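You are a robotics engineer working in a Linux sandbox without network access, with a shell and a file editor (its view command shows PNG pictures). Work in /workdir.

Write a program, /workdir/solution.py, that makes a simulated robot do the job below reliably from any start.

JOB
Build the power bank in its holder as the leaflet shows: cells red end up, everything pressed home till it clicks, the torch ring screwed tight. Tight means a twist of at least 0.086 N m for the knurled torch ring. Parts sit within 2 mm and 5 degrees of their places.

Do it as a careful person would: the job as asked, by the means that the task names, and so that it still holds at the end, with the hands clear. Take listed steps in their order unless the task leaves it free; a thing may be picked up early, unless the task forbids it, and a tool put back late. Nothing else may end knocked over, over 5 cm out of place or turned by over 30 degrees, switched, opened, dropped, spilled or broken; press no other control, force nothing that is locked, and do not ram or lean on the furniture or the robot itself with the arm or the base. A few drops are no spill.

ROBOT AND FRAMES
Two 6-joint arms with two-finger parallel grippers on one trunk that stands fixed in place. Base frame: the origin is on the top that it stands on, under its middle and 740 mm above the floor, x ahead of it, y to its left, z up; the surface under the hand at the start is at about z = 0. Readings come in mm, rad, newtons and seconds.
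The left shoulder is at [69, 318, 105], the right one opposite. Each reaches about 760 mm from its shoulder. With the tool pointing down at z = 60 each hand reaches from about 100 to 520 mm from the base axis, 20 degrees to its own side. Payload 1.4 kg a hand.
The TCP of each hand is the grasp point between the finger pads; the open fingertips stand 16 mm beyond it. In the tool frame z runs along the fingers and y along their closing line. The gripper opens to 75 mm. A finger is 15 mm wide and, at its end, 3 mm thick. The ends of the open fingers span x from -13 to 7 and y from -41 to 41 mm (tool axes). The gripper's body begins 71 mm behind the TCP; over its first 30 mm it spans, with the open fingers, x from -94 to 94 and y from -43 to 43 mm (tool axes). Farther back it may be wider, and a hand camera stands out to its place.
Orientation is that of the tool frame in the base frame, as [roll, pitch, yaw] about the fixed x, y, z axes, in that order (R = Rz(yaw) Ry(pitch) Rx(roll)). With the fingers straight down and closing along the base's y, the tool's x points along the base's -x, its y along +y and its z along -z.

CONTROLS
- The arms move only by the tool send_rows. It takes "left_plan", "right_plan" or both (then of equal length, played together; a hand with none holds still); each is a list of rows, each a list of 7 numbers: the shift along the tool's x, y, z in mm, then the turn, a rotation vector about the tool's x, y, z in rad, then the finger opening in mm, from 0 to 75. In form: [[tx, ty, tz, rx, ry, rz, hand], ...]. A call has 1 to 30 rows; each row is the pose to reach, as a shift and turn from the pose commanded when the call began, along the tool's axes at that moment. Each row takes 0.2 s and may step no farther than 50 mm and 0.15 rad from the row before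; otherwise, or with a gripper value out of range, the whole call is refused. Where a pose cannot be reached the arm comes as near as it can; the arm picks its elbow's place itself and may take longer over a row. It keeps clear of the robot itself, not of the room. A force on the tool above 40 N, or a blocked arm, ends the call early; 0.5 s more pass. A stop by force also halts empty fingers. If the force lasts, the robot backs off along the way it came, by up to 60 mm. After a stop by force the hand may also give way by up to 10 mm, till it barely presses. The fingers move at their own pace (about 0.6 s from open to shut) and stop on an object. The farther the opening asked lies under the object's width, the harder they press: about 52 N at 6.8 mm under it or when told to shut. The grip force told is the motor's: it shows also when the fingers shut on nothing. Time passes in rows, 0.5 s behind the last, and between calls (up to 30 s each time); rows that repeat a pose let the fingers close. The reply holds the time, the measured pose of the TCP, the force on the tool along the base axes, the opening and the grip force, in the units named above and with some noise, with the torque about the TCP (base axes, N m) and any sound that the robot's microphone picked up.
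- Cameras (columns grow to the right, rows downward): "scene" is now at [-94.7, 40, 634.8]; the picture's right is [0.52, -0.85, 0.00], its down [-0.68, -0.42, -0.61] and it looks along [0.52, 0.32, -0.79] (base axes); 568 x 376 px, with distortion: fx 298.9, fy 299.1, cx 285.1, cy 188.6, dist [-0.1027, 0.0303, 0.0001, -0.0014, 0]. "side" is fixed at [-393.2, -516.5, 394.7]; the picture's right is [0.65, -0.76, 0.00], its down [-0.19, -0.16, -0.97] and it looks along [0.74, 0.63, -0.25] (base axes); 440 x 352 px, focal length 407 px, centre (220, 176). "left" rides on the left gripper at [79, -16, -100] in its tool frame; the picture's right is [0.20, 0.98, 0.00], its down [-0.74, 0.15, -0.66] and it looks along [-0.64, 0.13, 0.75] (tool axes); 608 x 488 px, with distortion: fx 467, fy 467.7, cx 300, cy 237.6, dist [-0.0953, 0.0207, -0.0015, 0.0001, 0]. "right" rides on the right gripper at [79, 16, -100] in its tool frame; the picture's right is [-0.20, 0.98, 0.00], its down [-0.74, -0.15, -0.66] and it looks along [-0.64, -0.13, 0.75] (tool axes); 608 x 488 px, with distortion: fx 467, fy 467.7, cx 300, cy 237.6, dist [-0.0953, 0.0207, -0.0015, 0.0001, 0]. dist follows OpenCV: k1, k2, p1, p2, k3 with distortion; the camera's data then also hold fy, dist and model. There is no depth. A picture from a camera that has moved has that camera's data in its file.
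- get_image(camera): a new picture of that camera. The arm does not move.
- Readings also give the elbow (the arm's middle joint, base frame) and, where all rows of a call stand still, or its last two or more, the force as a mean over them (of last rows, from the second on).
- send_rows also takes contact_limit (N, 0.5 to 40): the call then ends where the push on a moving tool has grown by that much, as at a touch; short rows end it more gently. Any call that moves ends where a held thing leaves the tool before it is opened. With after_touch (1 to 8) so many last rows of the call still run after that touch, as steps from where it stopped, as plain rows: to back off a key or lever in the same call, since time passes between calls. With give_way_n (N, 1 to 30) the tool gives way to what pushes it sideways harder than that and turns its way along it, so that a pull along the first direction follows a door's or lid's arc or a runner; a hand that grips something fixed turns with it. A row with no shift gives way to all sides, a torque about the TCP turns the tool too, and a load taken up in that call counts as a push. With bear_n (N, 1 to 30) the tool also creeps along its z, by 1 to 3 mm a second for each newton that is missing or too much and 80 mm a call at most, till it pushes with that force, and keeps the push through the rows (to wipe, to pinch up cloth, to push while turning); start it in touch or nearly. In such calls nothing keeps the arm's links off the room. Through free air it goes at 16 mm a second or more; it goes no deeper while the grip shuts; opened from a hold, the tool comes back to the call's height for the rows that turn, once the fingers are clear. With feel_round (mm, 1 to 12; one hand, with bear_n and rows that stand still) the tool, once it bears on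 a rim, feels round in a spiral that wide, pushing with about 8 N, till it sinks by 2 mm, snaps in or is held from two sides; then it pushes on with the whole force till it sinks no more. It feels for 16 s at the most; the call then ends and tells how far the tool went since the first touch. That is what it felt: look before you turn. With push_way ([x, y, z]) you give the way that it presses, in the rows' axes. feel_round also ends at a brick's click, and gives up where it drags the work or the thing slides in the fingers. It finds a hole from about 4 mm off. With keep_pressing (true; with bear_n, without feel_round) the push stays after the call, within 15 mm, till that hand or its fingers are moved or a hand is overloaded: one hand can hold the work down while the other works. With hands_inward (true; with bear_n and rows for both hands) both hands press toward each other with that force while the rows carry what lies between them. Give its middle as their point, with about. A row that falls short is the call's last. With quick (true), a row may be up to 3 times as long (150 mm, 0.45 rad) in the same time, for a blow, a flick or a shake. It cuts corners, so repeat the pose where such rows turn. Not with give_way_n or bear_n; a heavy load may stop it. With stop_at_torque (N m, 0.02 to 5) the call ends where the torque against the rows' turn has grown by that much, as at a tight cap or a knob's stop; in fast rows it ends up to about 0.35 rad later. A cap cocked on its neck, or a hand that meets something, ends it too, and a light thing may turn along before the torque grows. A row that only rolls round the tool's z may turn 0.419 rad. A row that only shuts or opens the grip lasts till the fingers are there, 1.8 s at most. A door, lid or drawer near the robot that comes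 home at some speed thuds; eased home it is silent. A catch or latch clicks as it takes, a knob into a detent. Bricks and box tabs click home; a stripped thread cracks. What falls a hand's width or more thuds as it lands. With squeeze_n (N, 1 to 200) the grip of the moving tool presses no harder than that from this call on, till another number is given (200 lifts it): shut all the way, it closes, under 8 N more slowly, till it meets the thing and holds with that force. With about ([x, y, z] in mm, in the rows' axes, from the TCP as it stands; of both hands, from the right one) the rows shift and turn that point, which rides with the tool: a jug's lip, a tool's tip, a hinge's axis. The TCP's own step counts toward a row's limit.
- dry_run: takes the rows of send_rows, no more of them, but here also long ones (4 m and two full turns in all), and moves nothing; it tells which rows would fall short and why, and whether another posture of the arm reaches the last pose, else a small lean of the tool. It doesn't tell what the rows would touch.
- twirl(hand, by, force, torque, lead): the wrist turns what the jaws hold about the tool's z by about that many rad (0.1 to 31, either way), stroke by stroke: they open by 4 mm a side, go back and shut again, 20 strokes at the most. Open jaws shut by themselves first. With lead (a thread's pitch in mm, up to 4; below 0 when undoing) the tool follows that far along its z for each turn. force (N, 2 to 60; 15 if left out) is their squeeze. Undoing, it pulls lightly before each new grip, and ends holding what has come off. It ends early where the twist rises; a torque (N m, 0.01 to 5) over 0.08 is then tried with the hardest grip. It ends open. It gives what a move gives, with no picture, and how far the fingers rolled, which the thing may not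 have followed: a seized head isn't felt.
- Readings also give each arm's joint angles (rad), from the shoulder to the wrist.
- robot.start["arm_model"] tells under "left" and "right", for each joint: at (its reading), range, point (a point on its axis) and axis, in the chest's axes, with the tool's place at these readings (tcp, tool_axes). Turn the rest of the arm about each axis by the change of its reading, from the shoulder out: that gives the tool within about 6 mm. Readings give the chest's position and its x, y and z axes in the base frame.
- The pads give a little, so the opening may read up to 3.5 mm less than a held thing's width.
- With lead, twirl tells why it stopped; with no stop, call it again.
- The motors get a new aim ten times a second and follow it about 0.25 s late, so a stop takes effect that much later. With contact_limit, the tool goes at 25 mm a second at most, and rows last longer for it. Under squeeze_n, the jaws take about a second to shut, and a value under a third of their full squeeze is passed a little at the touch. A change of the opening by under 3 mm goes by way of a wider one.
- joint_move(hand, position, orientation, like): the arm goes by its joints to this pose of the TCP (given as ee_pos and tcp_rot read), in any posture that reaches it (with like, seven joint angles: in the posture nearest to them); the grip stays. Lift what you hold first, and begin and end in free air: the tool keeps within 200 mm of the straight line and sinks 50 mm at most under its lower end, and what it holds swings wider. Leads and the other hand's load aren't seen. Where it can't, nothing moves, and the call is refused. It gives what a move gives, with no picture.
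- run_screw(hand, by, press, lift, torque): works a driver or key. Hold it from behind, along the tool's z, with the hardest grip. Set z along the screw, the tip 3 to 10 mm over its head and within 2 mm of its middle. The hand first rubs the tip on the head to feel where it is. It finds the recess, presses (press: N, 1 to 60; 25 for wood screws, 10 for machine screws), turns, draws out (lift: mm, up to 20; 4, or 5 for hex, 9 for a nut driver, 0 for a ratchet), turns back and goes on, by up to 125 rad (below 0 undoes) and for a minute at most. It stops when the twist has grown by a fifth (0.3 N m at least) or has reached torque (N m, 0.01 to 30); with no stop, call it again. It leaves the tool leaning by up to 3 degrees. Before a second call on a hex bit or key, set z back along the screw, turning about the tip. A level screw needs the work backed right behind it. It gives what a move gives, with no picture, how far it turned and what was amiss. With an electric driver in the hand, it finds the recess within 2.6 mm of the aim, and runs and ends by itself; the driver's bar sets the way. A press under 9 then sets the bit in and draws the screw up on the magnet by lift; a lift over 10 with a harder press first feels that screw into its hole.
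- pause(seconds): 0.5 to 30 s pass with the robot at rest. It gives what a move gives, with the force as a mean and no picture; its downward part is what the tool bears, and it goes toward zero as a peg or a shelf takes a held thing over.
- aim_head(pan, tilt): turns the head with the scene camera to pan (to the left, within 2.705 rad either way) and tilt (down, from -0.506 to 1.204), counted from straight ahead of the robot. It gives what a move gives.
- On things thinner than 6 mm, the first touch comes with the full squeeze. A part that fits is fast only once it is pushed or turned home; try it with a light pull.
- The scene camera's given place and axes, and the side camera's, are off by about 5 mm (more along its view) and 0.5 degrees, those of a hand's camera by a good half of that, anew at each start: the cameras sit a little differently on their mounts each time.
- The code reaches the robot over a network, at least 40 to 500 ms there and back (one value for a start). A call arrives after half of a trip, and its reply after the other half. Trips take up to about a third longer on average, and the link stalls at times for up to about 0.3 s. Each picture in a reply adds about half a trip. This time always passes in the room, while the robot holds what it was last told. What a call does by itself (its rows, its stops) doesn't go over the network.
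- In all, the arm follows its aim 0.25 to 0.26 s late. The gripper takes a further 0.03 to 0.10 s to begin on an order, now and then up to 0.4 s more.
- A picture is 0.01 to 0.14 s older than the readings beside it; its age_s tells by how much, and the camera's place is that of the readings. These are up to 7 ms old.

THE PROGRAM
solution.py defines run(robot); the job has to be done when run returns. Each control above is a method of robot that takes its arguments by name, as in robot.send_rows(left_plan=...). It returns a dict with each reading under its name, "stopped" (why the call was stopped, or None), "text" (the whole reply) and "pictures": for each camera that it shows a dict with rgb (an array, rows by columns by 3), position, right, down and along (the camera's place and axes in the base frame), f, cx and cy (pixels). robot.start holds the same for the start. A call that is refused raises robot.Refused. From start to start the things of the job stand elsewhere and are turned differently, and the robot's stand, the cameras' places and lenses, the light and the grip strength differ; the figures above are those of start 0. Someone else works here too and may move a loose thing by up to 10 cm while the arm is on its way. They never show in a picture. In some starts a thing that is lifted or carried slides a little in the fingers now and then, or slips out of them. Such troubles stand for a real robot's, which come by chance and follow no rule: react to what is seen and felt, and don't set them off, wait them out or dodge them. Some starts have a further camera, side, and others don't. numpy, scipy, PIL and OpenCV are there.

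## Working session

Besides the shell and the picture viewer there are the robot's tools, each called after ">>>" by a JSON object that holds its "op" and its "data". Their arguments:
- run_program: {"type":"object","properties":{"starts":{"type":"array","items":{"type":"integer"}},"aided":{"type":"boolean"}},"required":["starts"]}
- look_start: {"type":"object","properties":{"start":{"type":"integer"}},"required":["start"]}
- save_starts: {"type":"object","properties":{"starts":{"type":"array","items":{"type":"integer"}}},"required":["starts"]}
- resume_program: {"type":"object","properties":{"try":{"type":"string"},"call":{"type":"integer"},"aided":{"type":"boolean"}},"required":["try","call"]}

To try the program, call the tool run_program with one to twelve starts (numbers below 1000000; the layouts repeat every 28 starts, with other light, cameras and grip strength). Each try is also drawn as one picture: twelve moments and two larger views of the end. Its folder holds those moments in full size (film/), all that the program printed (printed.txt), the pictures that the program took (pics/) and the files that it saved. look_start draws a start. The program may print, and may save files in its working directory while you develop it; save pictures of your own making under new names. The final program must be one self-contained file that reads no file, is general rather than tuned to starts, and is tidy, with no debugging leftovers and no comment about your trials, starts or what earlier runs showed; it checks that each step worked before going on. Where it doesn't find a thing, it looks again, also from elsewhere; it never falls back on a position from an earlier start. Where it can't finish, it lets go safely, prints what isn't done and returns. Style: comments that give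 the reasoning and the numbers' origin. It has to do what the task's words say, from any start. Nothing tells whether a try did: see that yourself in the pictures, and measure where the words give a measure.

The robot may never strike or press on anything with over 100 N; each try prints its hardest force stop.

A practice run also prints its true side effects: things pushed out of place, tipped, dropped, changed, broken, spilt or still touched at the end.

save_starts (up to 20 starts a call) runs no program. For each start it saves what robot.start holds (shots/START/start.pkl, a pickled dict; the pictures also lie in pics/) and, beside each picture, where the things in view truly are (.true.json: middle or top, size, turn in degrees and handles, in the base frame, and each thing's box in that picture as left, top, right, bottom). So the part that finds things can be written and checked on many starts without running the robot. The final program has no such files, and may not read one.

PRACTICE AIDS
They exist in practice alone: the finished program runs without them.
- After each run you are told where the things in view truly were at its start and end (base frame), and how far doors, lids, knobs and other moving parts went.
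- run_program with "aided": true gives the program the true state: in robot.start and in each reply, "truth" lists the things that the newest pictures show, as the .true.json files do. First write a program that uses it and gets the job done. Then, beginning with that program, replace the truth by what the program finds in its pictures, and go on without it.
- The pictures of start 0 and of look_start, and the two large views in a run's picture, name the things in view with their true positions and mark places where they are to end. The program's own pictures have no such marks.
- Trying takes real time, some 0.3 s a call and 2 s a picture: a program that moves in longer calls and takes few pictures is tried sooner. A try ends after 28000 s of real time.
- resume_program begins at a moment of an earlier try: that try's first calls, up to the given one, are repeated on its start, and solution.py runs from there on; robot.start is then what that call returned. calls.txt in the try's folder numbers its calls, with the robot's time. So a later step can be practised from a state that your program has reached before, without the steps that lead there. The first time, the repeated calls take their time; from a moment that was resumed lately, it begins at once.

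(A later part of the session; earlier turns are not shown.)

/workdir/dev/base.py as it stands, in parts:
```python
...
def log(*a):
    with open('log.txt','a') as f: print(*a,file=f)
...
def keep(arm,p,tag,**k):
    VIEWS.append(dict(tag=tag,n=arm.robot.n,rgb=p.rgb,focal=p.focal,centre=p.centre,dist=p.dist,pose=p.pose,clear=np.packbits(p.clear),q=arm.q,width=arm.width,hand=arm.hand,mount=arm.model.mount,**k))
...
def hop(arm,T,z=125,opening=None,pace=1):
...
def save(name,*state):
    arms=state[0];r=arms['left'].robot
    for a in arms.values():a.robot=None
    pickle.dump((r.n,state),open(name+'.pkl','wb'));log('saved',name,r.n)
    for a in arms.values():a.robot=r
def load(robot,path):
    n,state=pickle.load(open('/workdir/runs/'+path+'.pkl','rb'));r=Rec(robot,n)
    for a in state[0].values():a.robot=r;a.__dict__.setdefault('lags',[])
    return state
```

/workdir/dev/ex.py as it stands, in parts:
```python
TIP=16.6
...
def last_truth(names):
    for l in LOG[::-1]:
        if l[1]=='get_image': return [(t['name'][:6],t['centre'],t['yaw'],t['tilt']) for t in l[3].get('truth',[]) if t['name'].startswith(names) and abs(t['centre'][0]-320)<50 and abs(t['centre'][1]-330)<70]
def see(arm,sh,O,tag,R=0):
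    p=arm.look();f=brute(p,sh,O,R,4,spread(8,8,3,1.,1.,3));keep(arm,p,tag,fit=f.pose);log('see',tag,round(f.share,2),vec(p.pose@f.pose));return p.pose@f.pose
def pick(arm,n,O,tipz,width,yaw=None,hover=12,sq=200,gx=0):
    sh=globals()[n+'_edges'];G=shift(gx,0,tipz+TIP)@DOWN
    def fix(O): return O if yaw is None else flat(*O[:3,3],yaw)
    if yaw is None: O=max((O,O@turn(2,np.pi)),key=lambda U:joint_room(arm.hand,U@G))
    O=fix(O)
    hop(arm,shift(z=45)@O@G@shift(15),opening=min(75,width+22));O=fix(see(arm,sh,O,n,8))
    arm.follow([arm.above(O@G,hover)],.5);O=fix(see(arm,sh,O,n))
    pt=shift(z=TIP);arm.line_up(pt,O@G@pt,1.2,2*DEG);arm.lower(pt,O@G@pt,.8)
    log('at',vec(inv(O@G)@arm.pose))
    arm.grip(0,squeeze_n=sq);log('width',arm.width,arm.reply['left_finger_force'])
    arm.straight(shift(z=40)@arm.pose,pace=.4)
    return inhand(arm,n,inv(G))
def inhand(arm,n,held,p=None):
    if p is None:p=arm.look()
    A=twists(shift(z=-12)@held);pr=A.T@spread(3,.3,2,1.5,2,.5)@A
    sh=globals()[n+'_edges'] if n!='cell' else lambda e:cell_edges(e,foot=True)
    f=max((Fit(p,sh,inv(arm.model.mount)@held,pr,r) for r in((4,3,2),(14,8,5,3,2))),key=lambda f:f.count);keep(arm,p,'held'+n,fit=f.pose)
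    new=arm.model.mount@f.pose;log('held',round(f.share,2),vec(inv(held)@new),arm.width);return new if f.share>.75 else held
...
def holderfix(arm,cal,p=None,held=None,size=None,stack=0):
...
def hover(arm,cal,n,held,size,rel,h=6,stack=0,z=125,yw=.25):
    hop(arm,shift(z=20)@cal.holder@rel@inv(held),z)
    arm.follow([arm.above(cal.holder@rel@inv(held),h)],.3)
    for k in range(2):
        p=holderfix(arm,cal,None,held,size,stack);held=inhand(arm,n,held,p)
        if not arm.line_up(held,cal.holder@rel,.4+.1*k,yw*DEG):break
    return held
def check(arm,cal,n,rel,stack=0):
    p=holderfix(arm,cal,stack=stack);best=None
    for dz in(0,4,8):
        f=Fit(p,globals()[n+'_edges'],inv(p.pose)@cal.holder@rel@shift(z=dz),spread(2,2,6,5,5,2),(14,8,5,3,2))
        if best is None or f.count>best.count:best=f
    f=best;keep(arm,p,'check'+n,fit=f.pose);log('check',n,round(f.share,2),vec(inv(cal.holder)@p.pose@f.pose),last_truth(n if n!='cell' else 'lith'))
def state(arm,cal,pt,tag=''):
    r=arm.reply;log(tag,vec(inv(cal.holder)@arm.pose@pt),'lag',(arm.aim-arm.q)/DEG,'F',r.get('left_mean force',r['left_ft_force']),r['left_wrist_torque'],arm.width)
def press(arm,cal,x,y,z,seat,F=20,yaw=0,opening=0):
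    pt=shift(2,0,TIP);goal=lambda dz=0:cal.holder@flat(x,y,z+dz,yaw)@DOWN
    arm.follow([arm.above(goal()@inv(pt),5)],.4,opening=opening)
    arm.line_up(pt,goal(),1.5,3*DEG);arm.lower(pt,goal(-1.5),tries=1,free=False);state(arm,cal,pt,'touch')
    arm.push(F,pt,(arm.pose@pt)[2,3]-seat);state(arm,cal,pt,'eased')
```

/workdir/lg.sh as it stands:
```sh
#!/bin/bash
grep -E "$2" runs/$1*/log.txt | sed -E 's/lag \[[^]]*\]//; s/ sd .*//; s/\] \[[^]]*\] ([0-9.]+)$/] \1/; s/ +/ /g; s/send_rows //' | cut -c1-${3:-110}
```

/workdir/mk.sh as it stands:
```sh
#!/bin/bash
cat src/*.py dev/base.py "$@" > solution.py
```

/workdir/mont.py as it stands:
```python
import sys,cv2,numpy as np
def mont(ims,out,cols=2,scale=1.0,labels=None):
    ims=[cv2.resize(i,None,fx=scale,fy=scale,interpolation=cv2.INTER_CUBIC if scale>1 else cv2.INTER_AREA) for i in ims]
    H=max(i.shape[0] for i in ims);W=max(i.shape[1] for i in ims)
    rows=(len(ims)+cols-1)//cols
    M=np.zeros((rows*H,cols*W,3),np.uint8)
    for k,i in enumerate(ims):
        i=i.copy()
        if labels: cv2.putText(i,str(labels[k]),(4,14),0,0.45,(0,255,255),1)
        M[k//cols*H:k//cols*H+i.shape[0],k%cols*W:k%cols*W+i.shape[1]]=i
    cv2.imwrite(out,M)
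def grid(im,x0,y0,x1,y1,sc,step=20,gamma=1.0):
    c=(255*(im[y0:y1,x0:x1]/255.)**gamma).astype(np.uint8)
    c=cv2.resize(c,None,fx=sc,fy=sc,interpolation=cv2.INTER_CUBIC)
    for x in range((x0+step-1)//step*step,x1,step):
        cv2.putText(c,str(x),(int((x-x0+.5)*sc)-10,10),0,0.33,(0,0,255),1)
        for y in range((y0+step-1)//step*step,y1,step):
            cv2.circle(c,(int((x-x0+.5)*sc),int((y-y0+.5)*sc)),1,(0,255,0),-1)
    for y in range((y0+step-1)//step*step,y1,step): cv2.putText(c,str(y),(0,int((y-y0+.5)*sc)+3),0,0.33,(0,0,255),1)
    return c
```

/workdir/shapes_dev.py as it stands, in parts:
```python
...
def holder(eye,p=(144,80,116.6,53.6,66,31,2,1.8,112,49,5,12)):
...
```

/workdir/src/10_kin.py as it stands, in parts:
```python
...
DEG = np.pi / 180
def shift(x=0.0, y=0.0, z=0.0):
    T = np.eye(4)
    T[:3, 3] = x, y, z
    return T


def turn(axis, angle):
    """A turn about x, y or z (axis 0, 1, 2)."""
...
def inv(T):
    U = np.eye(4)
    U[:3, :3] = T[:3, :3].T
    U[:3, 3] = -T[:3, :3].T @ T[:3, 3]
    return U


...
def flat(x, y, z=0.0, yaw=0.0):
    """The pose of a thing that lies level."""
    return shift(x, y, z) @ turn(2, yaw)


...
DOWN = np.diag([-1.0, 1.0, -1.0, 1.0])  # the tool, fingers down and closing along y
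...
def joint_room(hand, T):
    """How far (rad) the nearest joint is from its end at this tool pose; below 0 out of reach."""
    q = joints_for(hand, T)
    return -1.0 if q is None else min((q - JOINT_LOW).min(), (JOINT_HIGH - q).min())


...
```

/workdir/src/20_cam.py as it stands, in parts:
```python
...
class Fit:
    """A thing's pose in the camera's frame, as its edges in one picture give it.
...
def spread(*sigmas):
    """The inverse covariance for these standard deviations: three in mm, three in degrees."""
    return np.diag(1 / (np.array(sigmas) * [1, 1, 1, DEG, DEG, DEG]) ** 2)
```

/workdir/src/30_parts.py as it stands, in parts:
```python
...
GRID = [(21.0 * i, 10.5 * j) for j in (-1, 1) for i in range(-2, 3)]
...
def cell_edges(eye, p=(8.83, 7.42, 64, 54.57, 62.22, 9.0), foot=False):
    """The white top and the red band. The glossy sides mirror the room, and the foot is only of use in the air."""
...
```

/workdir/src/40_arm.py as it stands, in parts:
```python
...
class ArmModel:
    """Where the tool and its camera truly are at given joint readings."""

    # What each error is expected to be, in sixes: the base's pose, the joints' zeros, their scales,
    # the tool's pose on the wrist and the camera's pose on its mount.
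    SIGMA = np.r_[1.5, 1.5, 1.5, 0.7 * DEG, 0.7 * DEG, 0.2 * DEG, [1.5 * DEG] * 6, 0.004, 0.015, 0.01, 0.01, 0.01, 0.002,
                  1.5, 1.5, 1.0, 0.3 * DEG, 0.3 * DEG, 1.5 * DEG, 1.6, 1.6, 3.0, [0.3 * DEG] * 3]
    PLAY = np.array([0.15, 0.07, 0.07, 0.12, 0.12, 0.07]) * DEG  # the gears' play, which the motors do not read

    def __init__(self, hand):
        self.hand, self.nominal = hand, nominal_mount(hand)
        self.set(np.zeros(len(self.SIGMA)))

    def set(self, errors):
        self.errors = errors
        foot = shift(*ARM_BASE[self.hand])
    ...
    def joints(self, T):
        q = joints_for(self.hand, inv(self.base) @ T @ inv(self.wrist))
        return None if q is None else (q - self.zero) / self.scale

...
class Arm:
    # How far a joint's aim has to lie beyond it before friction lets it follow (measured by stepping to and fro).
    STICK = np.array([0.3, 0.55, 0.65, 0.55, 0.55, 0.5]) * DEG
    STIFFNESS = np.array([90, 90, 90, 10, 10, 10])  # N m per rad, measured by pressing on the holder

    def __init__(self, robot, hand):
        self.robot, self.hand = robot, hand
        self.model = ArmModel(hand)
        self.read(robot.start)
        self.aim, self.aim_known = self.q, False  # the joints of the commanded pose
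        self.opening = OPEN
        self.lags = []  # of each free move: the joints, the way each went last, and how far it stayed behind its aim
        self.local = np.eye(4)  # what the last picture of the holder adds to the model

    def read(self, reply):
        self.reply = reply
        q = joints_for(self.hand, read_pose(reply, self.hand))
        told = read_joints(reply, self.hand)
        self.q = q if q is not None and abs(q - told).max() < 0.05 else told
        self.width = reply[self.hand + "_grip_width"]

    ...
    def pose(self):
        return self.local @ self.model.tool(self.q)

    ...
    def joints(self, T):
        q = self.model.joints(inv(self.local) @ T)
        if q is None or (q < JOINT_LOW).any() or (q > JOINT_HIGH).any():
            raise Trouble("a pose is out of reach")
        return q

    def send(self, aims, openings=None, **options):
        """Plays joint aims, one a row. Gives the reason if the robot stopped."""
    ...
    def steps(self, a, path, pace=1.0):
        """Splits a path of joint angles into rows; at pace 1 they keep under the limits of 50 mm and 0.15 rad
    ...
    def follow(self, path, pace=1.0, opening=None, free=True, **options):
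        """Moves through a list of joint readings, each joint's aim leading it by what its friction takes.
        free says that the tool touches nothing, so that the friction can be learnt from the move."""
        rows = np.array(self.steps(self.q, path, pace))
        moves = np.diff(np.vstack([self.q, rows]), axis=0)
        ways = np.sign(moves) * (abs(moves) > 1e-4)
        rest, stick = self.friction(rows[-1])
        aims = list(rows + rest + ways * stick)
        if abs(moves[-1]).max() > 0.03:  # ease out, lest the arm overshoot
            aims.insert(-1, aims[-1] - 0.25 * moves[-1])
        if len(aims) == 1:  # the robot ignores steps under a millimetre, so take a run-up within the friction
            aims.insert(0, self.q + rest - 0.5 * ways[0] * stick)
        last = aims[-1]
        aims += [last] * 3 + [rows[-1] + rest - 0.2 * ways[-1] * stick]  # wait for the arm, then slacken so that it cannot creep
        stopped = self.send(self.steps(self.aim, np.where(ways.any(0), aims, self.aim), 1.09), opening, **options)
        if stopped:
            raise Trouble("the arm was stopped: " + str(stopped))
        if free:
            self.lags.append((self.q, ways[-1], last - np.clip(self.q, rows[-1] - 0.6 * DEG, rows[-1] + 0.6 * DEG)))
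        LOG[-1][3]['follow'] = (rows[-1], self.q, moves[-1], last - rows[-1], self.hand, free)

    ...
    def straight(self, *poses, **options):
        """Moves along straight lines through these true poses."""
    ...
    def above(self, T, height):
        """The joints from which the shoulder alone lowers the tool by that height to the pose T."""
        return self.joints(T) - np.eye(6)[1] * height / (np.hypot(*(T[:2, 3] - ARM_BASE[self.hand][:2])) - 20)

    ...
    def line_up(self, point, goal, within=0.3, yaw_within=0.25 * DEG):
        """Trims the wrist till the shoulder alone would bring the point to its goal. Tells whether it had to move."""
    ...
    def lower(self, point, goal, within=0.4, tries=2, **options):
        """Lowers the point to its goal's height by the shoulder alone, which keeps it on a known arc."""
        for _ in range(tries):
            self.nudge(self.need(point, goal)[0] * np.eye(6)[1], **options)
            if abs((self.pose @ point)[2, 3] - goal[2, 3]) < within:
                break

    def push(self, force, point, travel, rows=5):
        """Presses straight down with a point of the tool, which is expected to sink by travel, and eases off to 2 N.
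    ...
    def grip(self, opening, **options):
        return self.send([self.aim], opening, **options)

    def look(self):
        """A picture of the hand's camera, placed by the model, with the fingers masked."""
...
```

View /workdir/v/a.png

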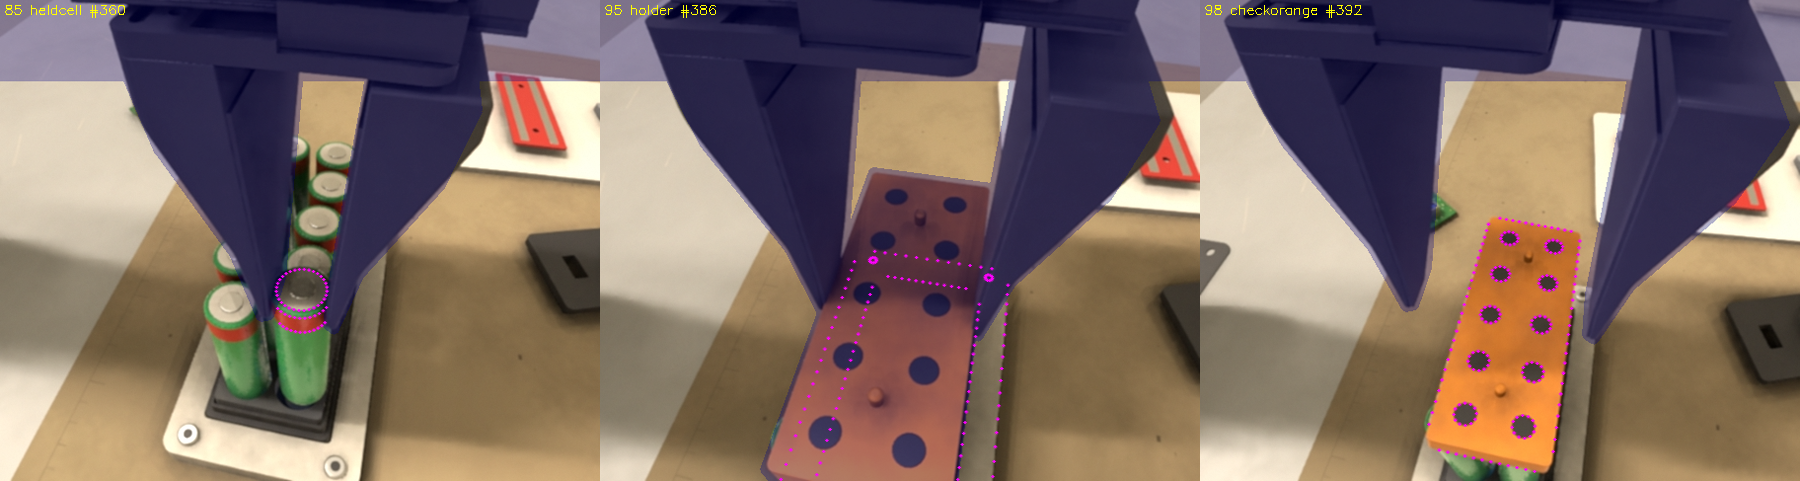

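```bash
cd /workdir && python3 - <<'E'
s=open('src/40_arm.py').read()
s=s.replace('''    STIFFNESS =''','''    BACKLASH = np.array([0.14, 0, 0, 0.07, 0.035, 0.05]) * DEG  # how far each link trails its motor, as the camera shows
    STIFFNESS =''')
s=s.replace("STICK = np.array([0.3, 0.55, 0.65, 0.55, 0.55, 0.5])","STICK = np.array([0.48, 0.7, 0.6, 0.72, 0.68, 0.53])")
s=s.replace('''        self.read(robot.start)
''','''        self.ways = np.zeros(6)  # the way each joint went last
        self.read(robot.start)
''')
s=s.replace("self.q = q if q is not None and abs(q - told).max() < 0.05 else told","self.q = (q if q is not None and abs(q - told).max() < 0.05 else told) - self.ways * self.BACKLASH")
s=s.replace('''        stopped = self.send(self.steps(self.aim, np.where(ways.any''','''        for way in ways:
            self.ways = np.where(way, way, self.ways)
        stopped = self.send(self.steps(self.aim, np.where(ways.any''')
s=s.replace("PLAY = np.array([0.15, 0.07, 0.07, 0.12, 0.12, 0.07])","PLAY = np.array([0.1, 0.07, 0.07, 0.1, 0.1, 0.07])")
open('src/40_arm.py','w').write(s)
s=open('dev/base.py').read()
s=s.replace("a.__dict__.setdefault('lags',[])","a.__dict__.setdefault('ways',np.zeros(6))")
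open('dev/base.py','w').write(s)
E
cat >> dev/ex.py <<'E'
def tops(arm,cal):
    hop(arm,cal.holder@shift(z=125)@DOWN@shift(22),0,opening=75);p=holderfix(arm,cal,stack=78);out=[]
    for x,y in GRID:
        f=max((Fit(p,lambda e:cell_edges(e)[:32]-np.eye(12)[2]*64,inv(p.pose)@cal.holder@shift(x,y,77),spread(5,5,.1,3,3,1),(12,6,3,2),inv(p.pose)@cal.holder@shift(x+a,y+b,77)) for a,b in((0,0),(0,5*np.sign(y)),(4,0),(-4,0))),key=lambda f:f.count)
        out.append(np.r_[(inv(cal.holder)@p.pose@f.pose)[:2,3]-(x,y),f.share])
    keep(arm,p,'tops');log('tops\n',np.array(out).T.round(1),[t[3] for t in last_truth('lith')]);return np.array(out)
E
cat > dev/e2.py <<'E'
def main(robot):
    arms,cal,held=load(robot,'015_start0/c9');arm=arms['left'];pt=shift(z=TIP)
    o=tops(arm,cal)
    x,y=GRID[8];press(arm,cal,x+o[8,0],y+o[8,1]-4,78,77.5,16);arm.straight(shift(z=25)@arm.pose)
    o=tops(arm,cal)
    for i in(5,6):
        g=cal.holder@shift(GRID[i][0],0,70)@DOWN
        arm.follow([arm.above(g@inv(pt),15)],.4,opening=60);arm.line_up(pt,g,.5,2*DEG);arm.lower(pt,g,1)
        arm.send([arm.aim]*8,[56,52,48,45,42,39,39,39]);state(arm,cal,pt,'sq');arm.grip(55);arm.straight(shift(z=25)@arm.pose)
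    o=tops(arm,cal)
    for i in(5,6):
        x,y=GRID[i];press(arm,cal,x+o[i,0],y+o[i,1],78,77.5,16);arm.straight(shift(z=25)@arm.pose)
    o=tops(arm,cal)
    save('s2',arms,cal,held)
E
./mk.sh dev/ex.py dev/e2.py
```

```text
(no output)
```

>>> {"op": "resume_program", "data": {"try": "015_start0", "call": 368, "aided": true}}

```text
start 0: the program ran to its end; ended at 713 s after 39 calls; force stops 0; side effects: none; picture: runs/016_start0/film.png
truly, at the start (base frame, mm): blue contact plate middle [378.0, 539.0, 13.0], turned -83.0 degrees; red contact plate middle [451.0, 546.0, 13.0], turned -87.0 degrees; torch reflector middle [549.0, 168.0, 5.0], turned 77.0 degrees; grey cell spacer middle [184.0, 348.0, 5.0], turned -113.0 degrees; lithium cell middle [266.0, 230.0, 33.0], turned 7.0 degrees; lithium cell middle [261.0, 136.0, 37.0], turned -43.0 degrees; lithium cell middle [261.0, 96.0, 37.0], turned 4.0 degrees; lithium cell middle [261.0, 56.0, 37.0], turned 51.0 degrees; lithium cell middle [160.0, -40.0, 33.0], turned -10.0 degrees; lithium cell middle [404.0, 355.0, 33.0], turned 62.0 degrees; lithium cell middle [362.0, 174.0, 37.0], turned 68.0 degrees; lithium cell middle [373.0, 136.0, 37.0], turned 115.0 degrees; lithium cell middle [385.0, 97.0, 37.0], turned 162.0 degrees; lithium cell middle [396.0, 59.0, 37.0], turned -151.0 degrees; orange cell spacer middle [156.0, 134.0, 8.0], turned 58.0 degrees; power bank board middle [198.0, 473.0, 7.0], turned 143.0 degrees
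truly, at the end (base frame, mm): blue contact plate middle [315.0, 331.0, 12.0], turned -90.0 degrees; red contact plate middle [451.0, 546.0, 13.0], turned -87.0 degrees; torch reflector middle [549.0, 168.0, 5.0], turned 77.0 degrees; grey cell spacer middle [315.0, 330.0, 18.0], turned -90.0 degrees; lithium cell middle [304.0, 352.0, 46.0], turned 55.0 degrees; lithium cell middle [261.0, 136.0, 37.0], turned -33.0 degrees; lithium cell middle [255.0, 320.0, 16.0], turned 147.0 degrees; lithium cell middle [304.0, 288.0, 45.0], turned 132.0 degrees; lithium cell middle [325.0, 289.0, 46.0], turned 94.0 degrees; lithium cell middle [304.0, 373.0, 46.0], turned 83.0 degrees; lithium cell middle [325.0, 373.0, 46.0], turned 121.0 degrees; lithium cell middle [325.0, 352.0, 45.0], turned 172.0 degrees; lithium cell middle [325.0, 330.0, 45.0], turned -136.0 degrees; lithium cell middle [325.0, 310.0, 46.0], turned -86.0 degrees; orange cell spacer middle [156.0, 134.0, 8.0], turned 58.0 degrees; power bank board middle [198.0, 473.0, 7.0], turned 143.0 degrees
```

```bash
cd /workdir; ./lg.sh 016 "#|^sq|^touch|^eased|saved|^ *\[|^holder" 120
```

```text
holder 0.96 55 [-0.5 -0.51 0.17 -0.11 0.08 0.05]
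 [[ 1.6 1.2 0.7 1. 1.3 1.2 -1.4 7. 1.8 0.9]
 [ 1.6 0.4 0.1 -0.2 1.5 4.5 -1.2 -2.3 5. 0.7]
 [ 1. 1. 1. 0.8 0.7 1. 0.2 0.2 0.8 0.7]] [5, 4, 2, 1, 2, 1, 0, 1]
touch [ 23.28 9.55 78.23 -0.2 -179.84 -0.6 ] F [0.6, 0.0, 0.6] 0.0
eased [ 24.52 6.92 77.5 0.25 179.9 -0.55] F [-0.4, -0.9, -0.1] 0.0
holder 0.93 52 [-0.12 0.01 -0.16 -0.02 -0.01 -0.02]
 [[ 1.5 1.1 0.7 1. 1.3 1.1 -1. -3.6 2. 0.8]
 [ 1.6 0.4 0.1 -0.2 1.6 4.5 0. 7.3 0.9 0.7]
 [ 1. 1. 1. 0.8 0.7 1. 0.2 0.2 0.8 0.7]] [2, 4, 2, 1, 2, 0, 0, 1]
sq [ -42.19 0.66 70.12 -0.29 -179.74 -0.51] F [-1.36, 0.26, -1.18] 39.1
sq [ -21.74 0.05 69.7 -0.22 -179.83 -0.52] F [1.15, 0.23, -0.22] 38.8
holder 0.95 53 [-0.13 -0.29 0.27 -0.11 0. 0.01]
 [[ 1.6 1.2 0.8 1.1 1.3 1. -1.4 5.7 2. 0.9]
 [ 1.5 0.6 0. -0.2 1.5 -0. -0.6 -1.1 0.8 0.7]
 [ 1. 1. 1. 0.8 0.7 1. 0.2 0.2 0.8 0.7]] [2, 0, 2, 1, 2, 0, 0, 1]
touch [ -40.56 10.64 77.38 -0.43 -179.97 -0.7 ] F [-0.9, 0.4, -0.2] 0.0
eased [ -40.26 10.34 77.28 -0.34 -179.97 -0.7 ] F [-0.1, -0.4, -0.7] 0.0
touch [-22.67 9.67 76.06 0.54 179.97 0.9 ] F [4.9, 2.8, 1.1] 0.0
eased [-19.83 11.81 70.39 0.76 179.32 3.28] F [1.3, -0.3, -2.9] 0.0
holder 0.98 53 [-0.16 -0.52 -0.04 -0.11 -0.01 -0.04]
 [[ 1.4 1. 0.6 1. 1.2 0.6 -0.7 5.7 1.8 0.8]
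 [ 1.4 0.6 -0.1 -0.2 1.4 -0.3 -0. -0.5 0.8 0.7]
 [ 1. 1. 1. 0.9 0.7 1. 0.2 0.2 0.8 0.7]] [2, 0, 2, 1, 2, 0, 0, 1]
saved s2 407
```

```bash
cd /workdir
python3 - <<'E'
s=open('/workdir/dev/ex.py').read()
s=s.replace("sq=200,gx=0):\n    sh=globals()[n+'_edges'];G=shift(gx,0,tipz+TIP)@DOWN","sq=200,gx=0,pitch=0):\n    sh=globals()[n+'_edges'];G=shift(gx,0,tipz)@turn(1,-pitch*DEG)@shift(z=TIP)@DOWN")
s+='''def insert(arm,cal,n,held,size,entry,depth,stack,z=140,offs=((0,0),(1.3,0),(-1.3,0),(0,1.3),(0,-1.3))):
    for k,o in enumerate(offs):
        held=hover(arm,cal,n,held,size,shift(*o,entry),stack=stack,z=z if k==0 else 0,yw=.4 if size[0]>50 else 3)
        arm.lower(held,cal.holder@shift(*o,entry-depth),tries=1,free=False);state(arm,cal,held,'low')
        if (arm.pose@held)[2,3]>entry-depth*.6: arm.push(4,shift(z=TIP),1);state(arm,cal,held,'low')
        p=holderfix(arm,cal,None,held,size,stack);held=inhand(arm,n,held,p);state(arm,cal,held,'low')
        if (arm.pose@held)[2,3]<entry-1.3: break
        log('MISSED')
    return held
def after(arm,cal,n,z,stack,w):
    arm.grip(w);arm.straight(shift(z=30)@arm.pose,shift(z=32)@arm.pose@shift(20));check(arm,cal,n,shift(z=z),stack)
'''
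open('/workdir/dev/ex.py','w').write(s)
E
cat > dev/e2.py <<'E'
def main(robot):
    arms,cal,held=load(robot,'013_start0/s3');arm=arms['left'];arm.lags=[];pt=shift(z=TIP)
    C=[(406,355,0),(266,230,0),(259,136,4),(361,174,4)]
    for i,c in zip((9,5,4,0),C):
        x,y=GRID[i];log('=== cell',i)
        held=pick(arm,'cell',flat(*c),58,18,yaw=np.arctan2(c[1]-300,c[0]-60)+60*DEG,hover=14)
        held=insert(arm,cal,'cell',held,(18,18,65),23,3.5,23,160,[(x,y),(x+1,y),(x-1,y)])
        z=(arm.pose@held)[2,3]+64
        arm.grip(24);arm.straight(shift(z=16)@arm.pose)
        press(arm,cal,x,y,z,77.5,16)
        arm.straight(shift(z=25)@arm.pose,opening=40)
    tops(arm,cal);log('=== orange')
    held=pick(arm,'orange',flat(154,133,0,58*DEG),2,44)
    held=insert(arm,cal,'orange',held,(107,44,10),77.5,4,78)
    for F in(6,12,22): arm.push(F,pt,2);state(arm,cal,held,'eased')
    after(arm,cal,'orange',69,80,52);log('=== red')
    held=pick(arm,'red',flat(455,547,14,-87*DEG),-2,38)
    held=insert(arm,cal,'red',held,(100,38,2),84.5,3,80,offs=[(0,0),(1,0),(-1,0)])
    after(arm,cal,'red',79,82,46)
    press(arm,cal,0,0,84,81,15);after(arm,cal,'red',79,82,75);log('=== board')
    held=pick(arm,'board',flat(200,478,0,143*DEG),2,36)
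    held=insert(arm,cal,'board',held,(98,36,8),84.5,3,82,offs=[(0,0),(1,0),(-1,0)])
    for F in(6,12,22): arm.push(F,pt,1);state(arm,cal,held,'eased')
    after(arm,cal,'board',81,88,44);log('=== sleeve')
    O=flat(497,50,0,78*DEG);G=shift(0,0,45)@turn(0,-10*DEG)@shift(z=TIP)@DOWN
    log(joint_room('left',O@G),joint_room('left',shift(z=45)@O@G))
    hop(arm,flat(400,130,150,78*DEG)@DOWN,150,opening=75);arm.follow([arm.joints(shift(z=45)@O@G)],.5);O=see(arm,sleeve_edges,O,'sleeve',4)
    arm.straight(shift(z=40)@O@G,O@G,pace=.3);arm.grip(0);arm.straight(shift(z=40)@arm.pose,pace=.3);held=inhand(arm,'sleeve',inv(shift(0,0,45+TIP)@DOWN))
    arm.follow([arm.joints(shift(-20,10,85)@O@G@turn(0,-5*DEG)),arm.joints(cal.holder@shift(z=107)@inv(held))],.5)
    for k in range(2):
        p=holderfix(arm,cal,None,held,(115,52,80),95);held=inhand(arm,'sleeve',held,p);arm.line_up(held,cal.holder@shift(z=100),.5,.5*DEG)
    for z in(84,74,50,24,15):
        arm.straight(cal.holder@shift(z=z)@inv(held),pace=.15,free=False);state(arm,cal,held,'low')
        p=holderfix(arm,cal,None,held,(115,52,80),95);held=inhand(arm,'sleeve',held,p)
        if z==84: arm.line_up(held,cal.holder@shift(z=79),.5,.5*DEG)
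    for F in(6,12,22,30): arm.push(F,pt,1);state(arm,cal,held,'eased')
    arm.grip(66);arm.straight(shift(z=45)@arm.pose);after(arm,cal,'sleeve',12,92,75);log('=== cover')
    held=pick(arm,'cover',flat(502,405,0,18.5*DEG),4,52)
    held=insert(arm,cal,'cover',held,(115,52,10),92,3,92,offs=[(0,0),(1,0),(-1,0)])
    for F in(6,12,22,30): arm.push(F,pt,1);state(arm,cal,held,'eased')
    after(arm,cal,'cover',86,95,62);log('=== reflector')
    held=pick(arm,'reflector',flat(552,166),4.5,20,yaw=-15*DEG,pitch=18)
    held=insert(arm,cal,'reflector',held,(20,20,10),103,4,95)
    after(arm,cal,'reflector',94,95,28)
    press(arm,cal,0,0,108,104,12,opening=14);after(arm,cal,'reflector',94,95,60);log('=== ring')
    held=pick(arm,'ring',flat(501,304),3,31,yaw=70*DEG)
    held=insert(arm,cal,'ring',held,(32,32,12),103,4,95,offs=[(0,0)])
    arm.push(5,pt,1);state(arm,cal,held,'eased');keep(arm,arm.look(),'pre')
    for k in range(2):
        r=arm.robot.twirl(hand='left',by=14,force=15,torque=0.14,lead=2);log('#',r['text'][:500].replace('\n',' | '));arm.read(r);state(arm,cal,held,'eased');keep(arm,arm.look(),'post')
E
./mk.sh dev/ex.py dev/e2.py; cat > t7.py <<'E'
from off import *
O=flat(497,50,0,78*DEG);G=shift(0,0,45)@turn(0,-10*DEG)@shift(z=16.6)@DOWN
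print([joint_room('left',T) for T in(O@G,shift(z=45)@O@G,shift(-20,10,85)@O@G@turn(0,-5*DEG),shift(-20,10,85)@O@G@turn(0,5*DEG),flat(400,130,150,78*DEG)@DOWN,flat(317,331,107+61.6,90*DEG)@DOWN)])
G=flat(552,166,0,-15*DEG)@shift(0,0,4.5)@turn(1,-18*DEG)@shift(z=16.6)@DOWN;print(joint_room('left',shift(z=45)@G),joint_room('left',shift(z=75)@G))
E
python3 t7.py
```

```text
[np.float64(0.25144910177728175), np.float64(0.19471703067928695), np.float64(-0.13834705875095907), np.float64(0.24884276734437694), np.float64(0.03729592002697166), np.float64(0.046307364749627405)]
0.38899760913008585 0.22102987877941807
```

```bash
cd /workdir && ls && wc -l src/*.py dev/*.py
```

```text
cal1.pkl
data.py
dev
dump.py
dump.txt
fit9.pkl
kt.py
lg.sh
mk.sh
mont.py
off.py
pics
runs
shapes_dev.py
shots
show.py
solution.py
src
start0
t1.py
t2.py
t3.py
t4.py
t5.py
t6.py
t7.py
top.py
v
  134 src/10_kin.py
  172 src/20_cam.py
  108 src/30_parts.py
  323 src/40_arm.py
   74 dev/base.py
   65 dev/collect.py
   17 dev/e1.py
   50 dev/e2.py
   74 dev/ex.py
   35 dev/fric.py
   14 dev/survey.py
 1066 total
```

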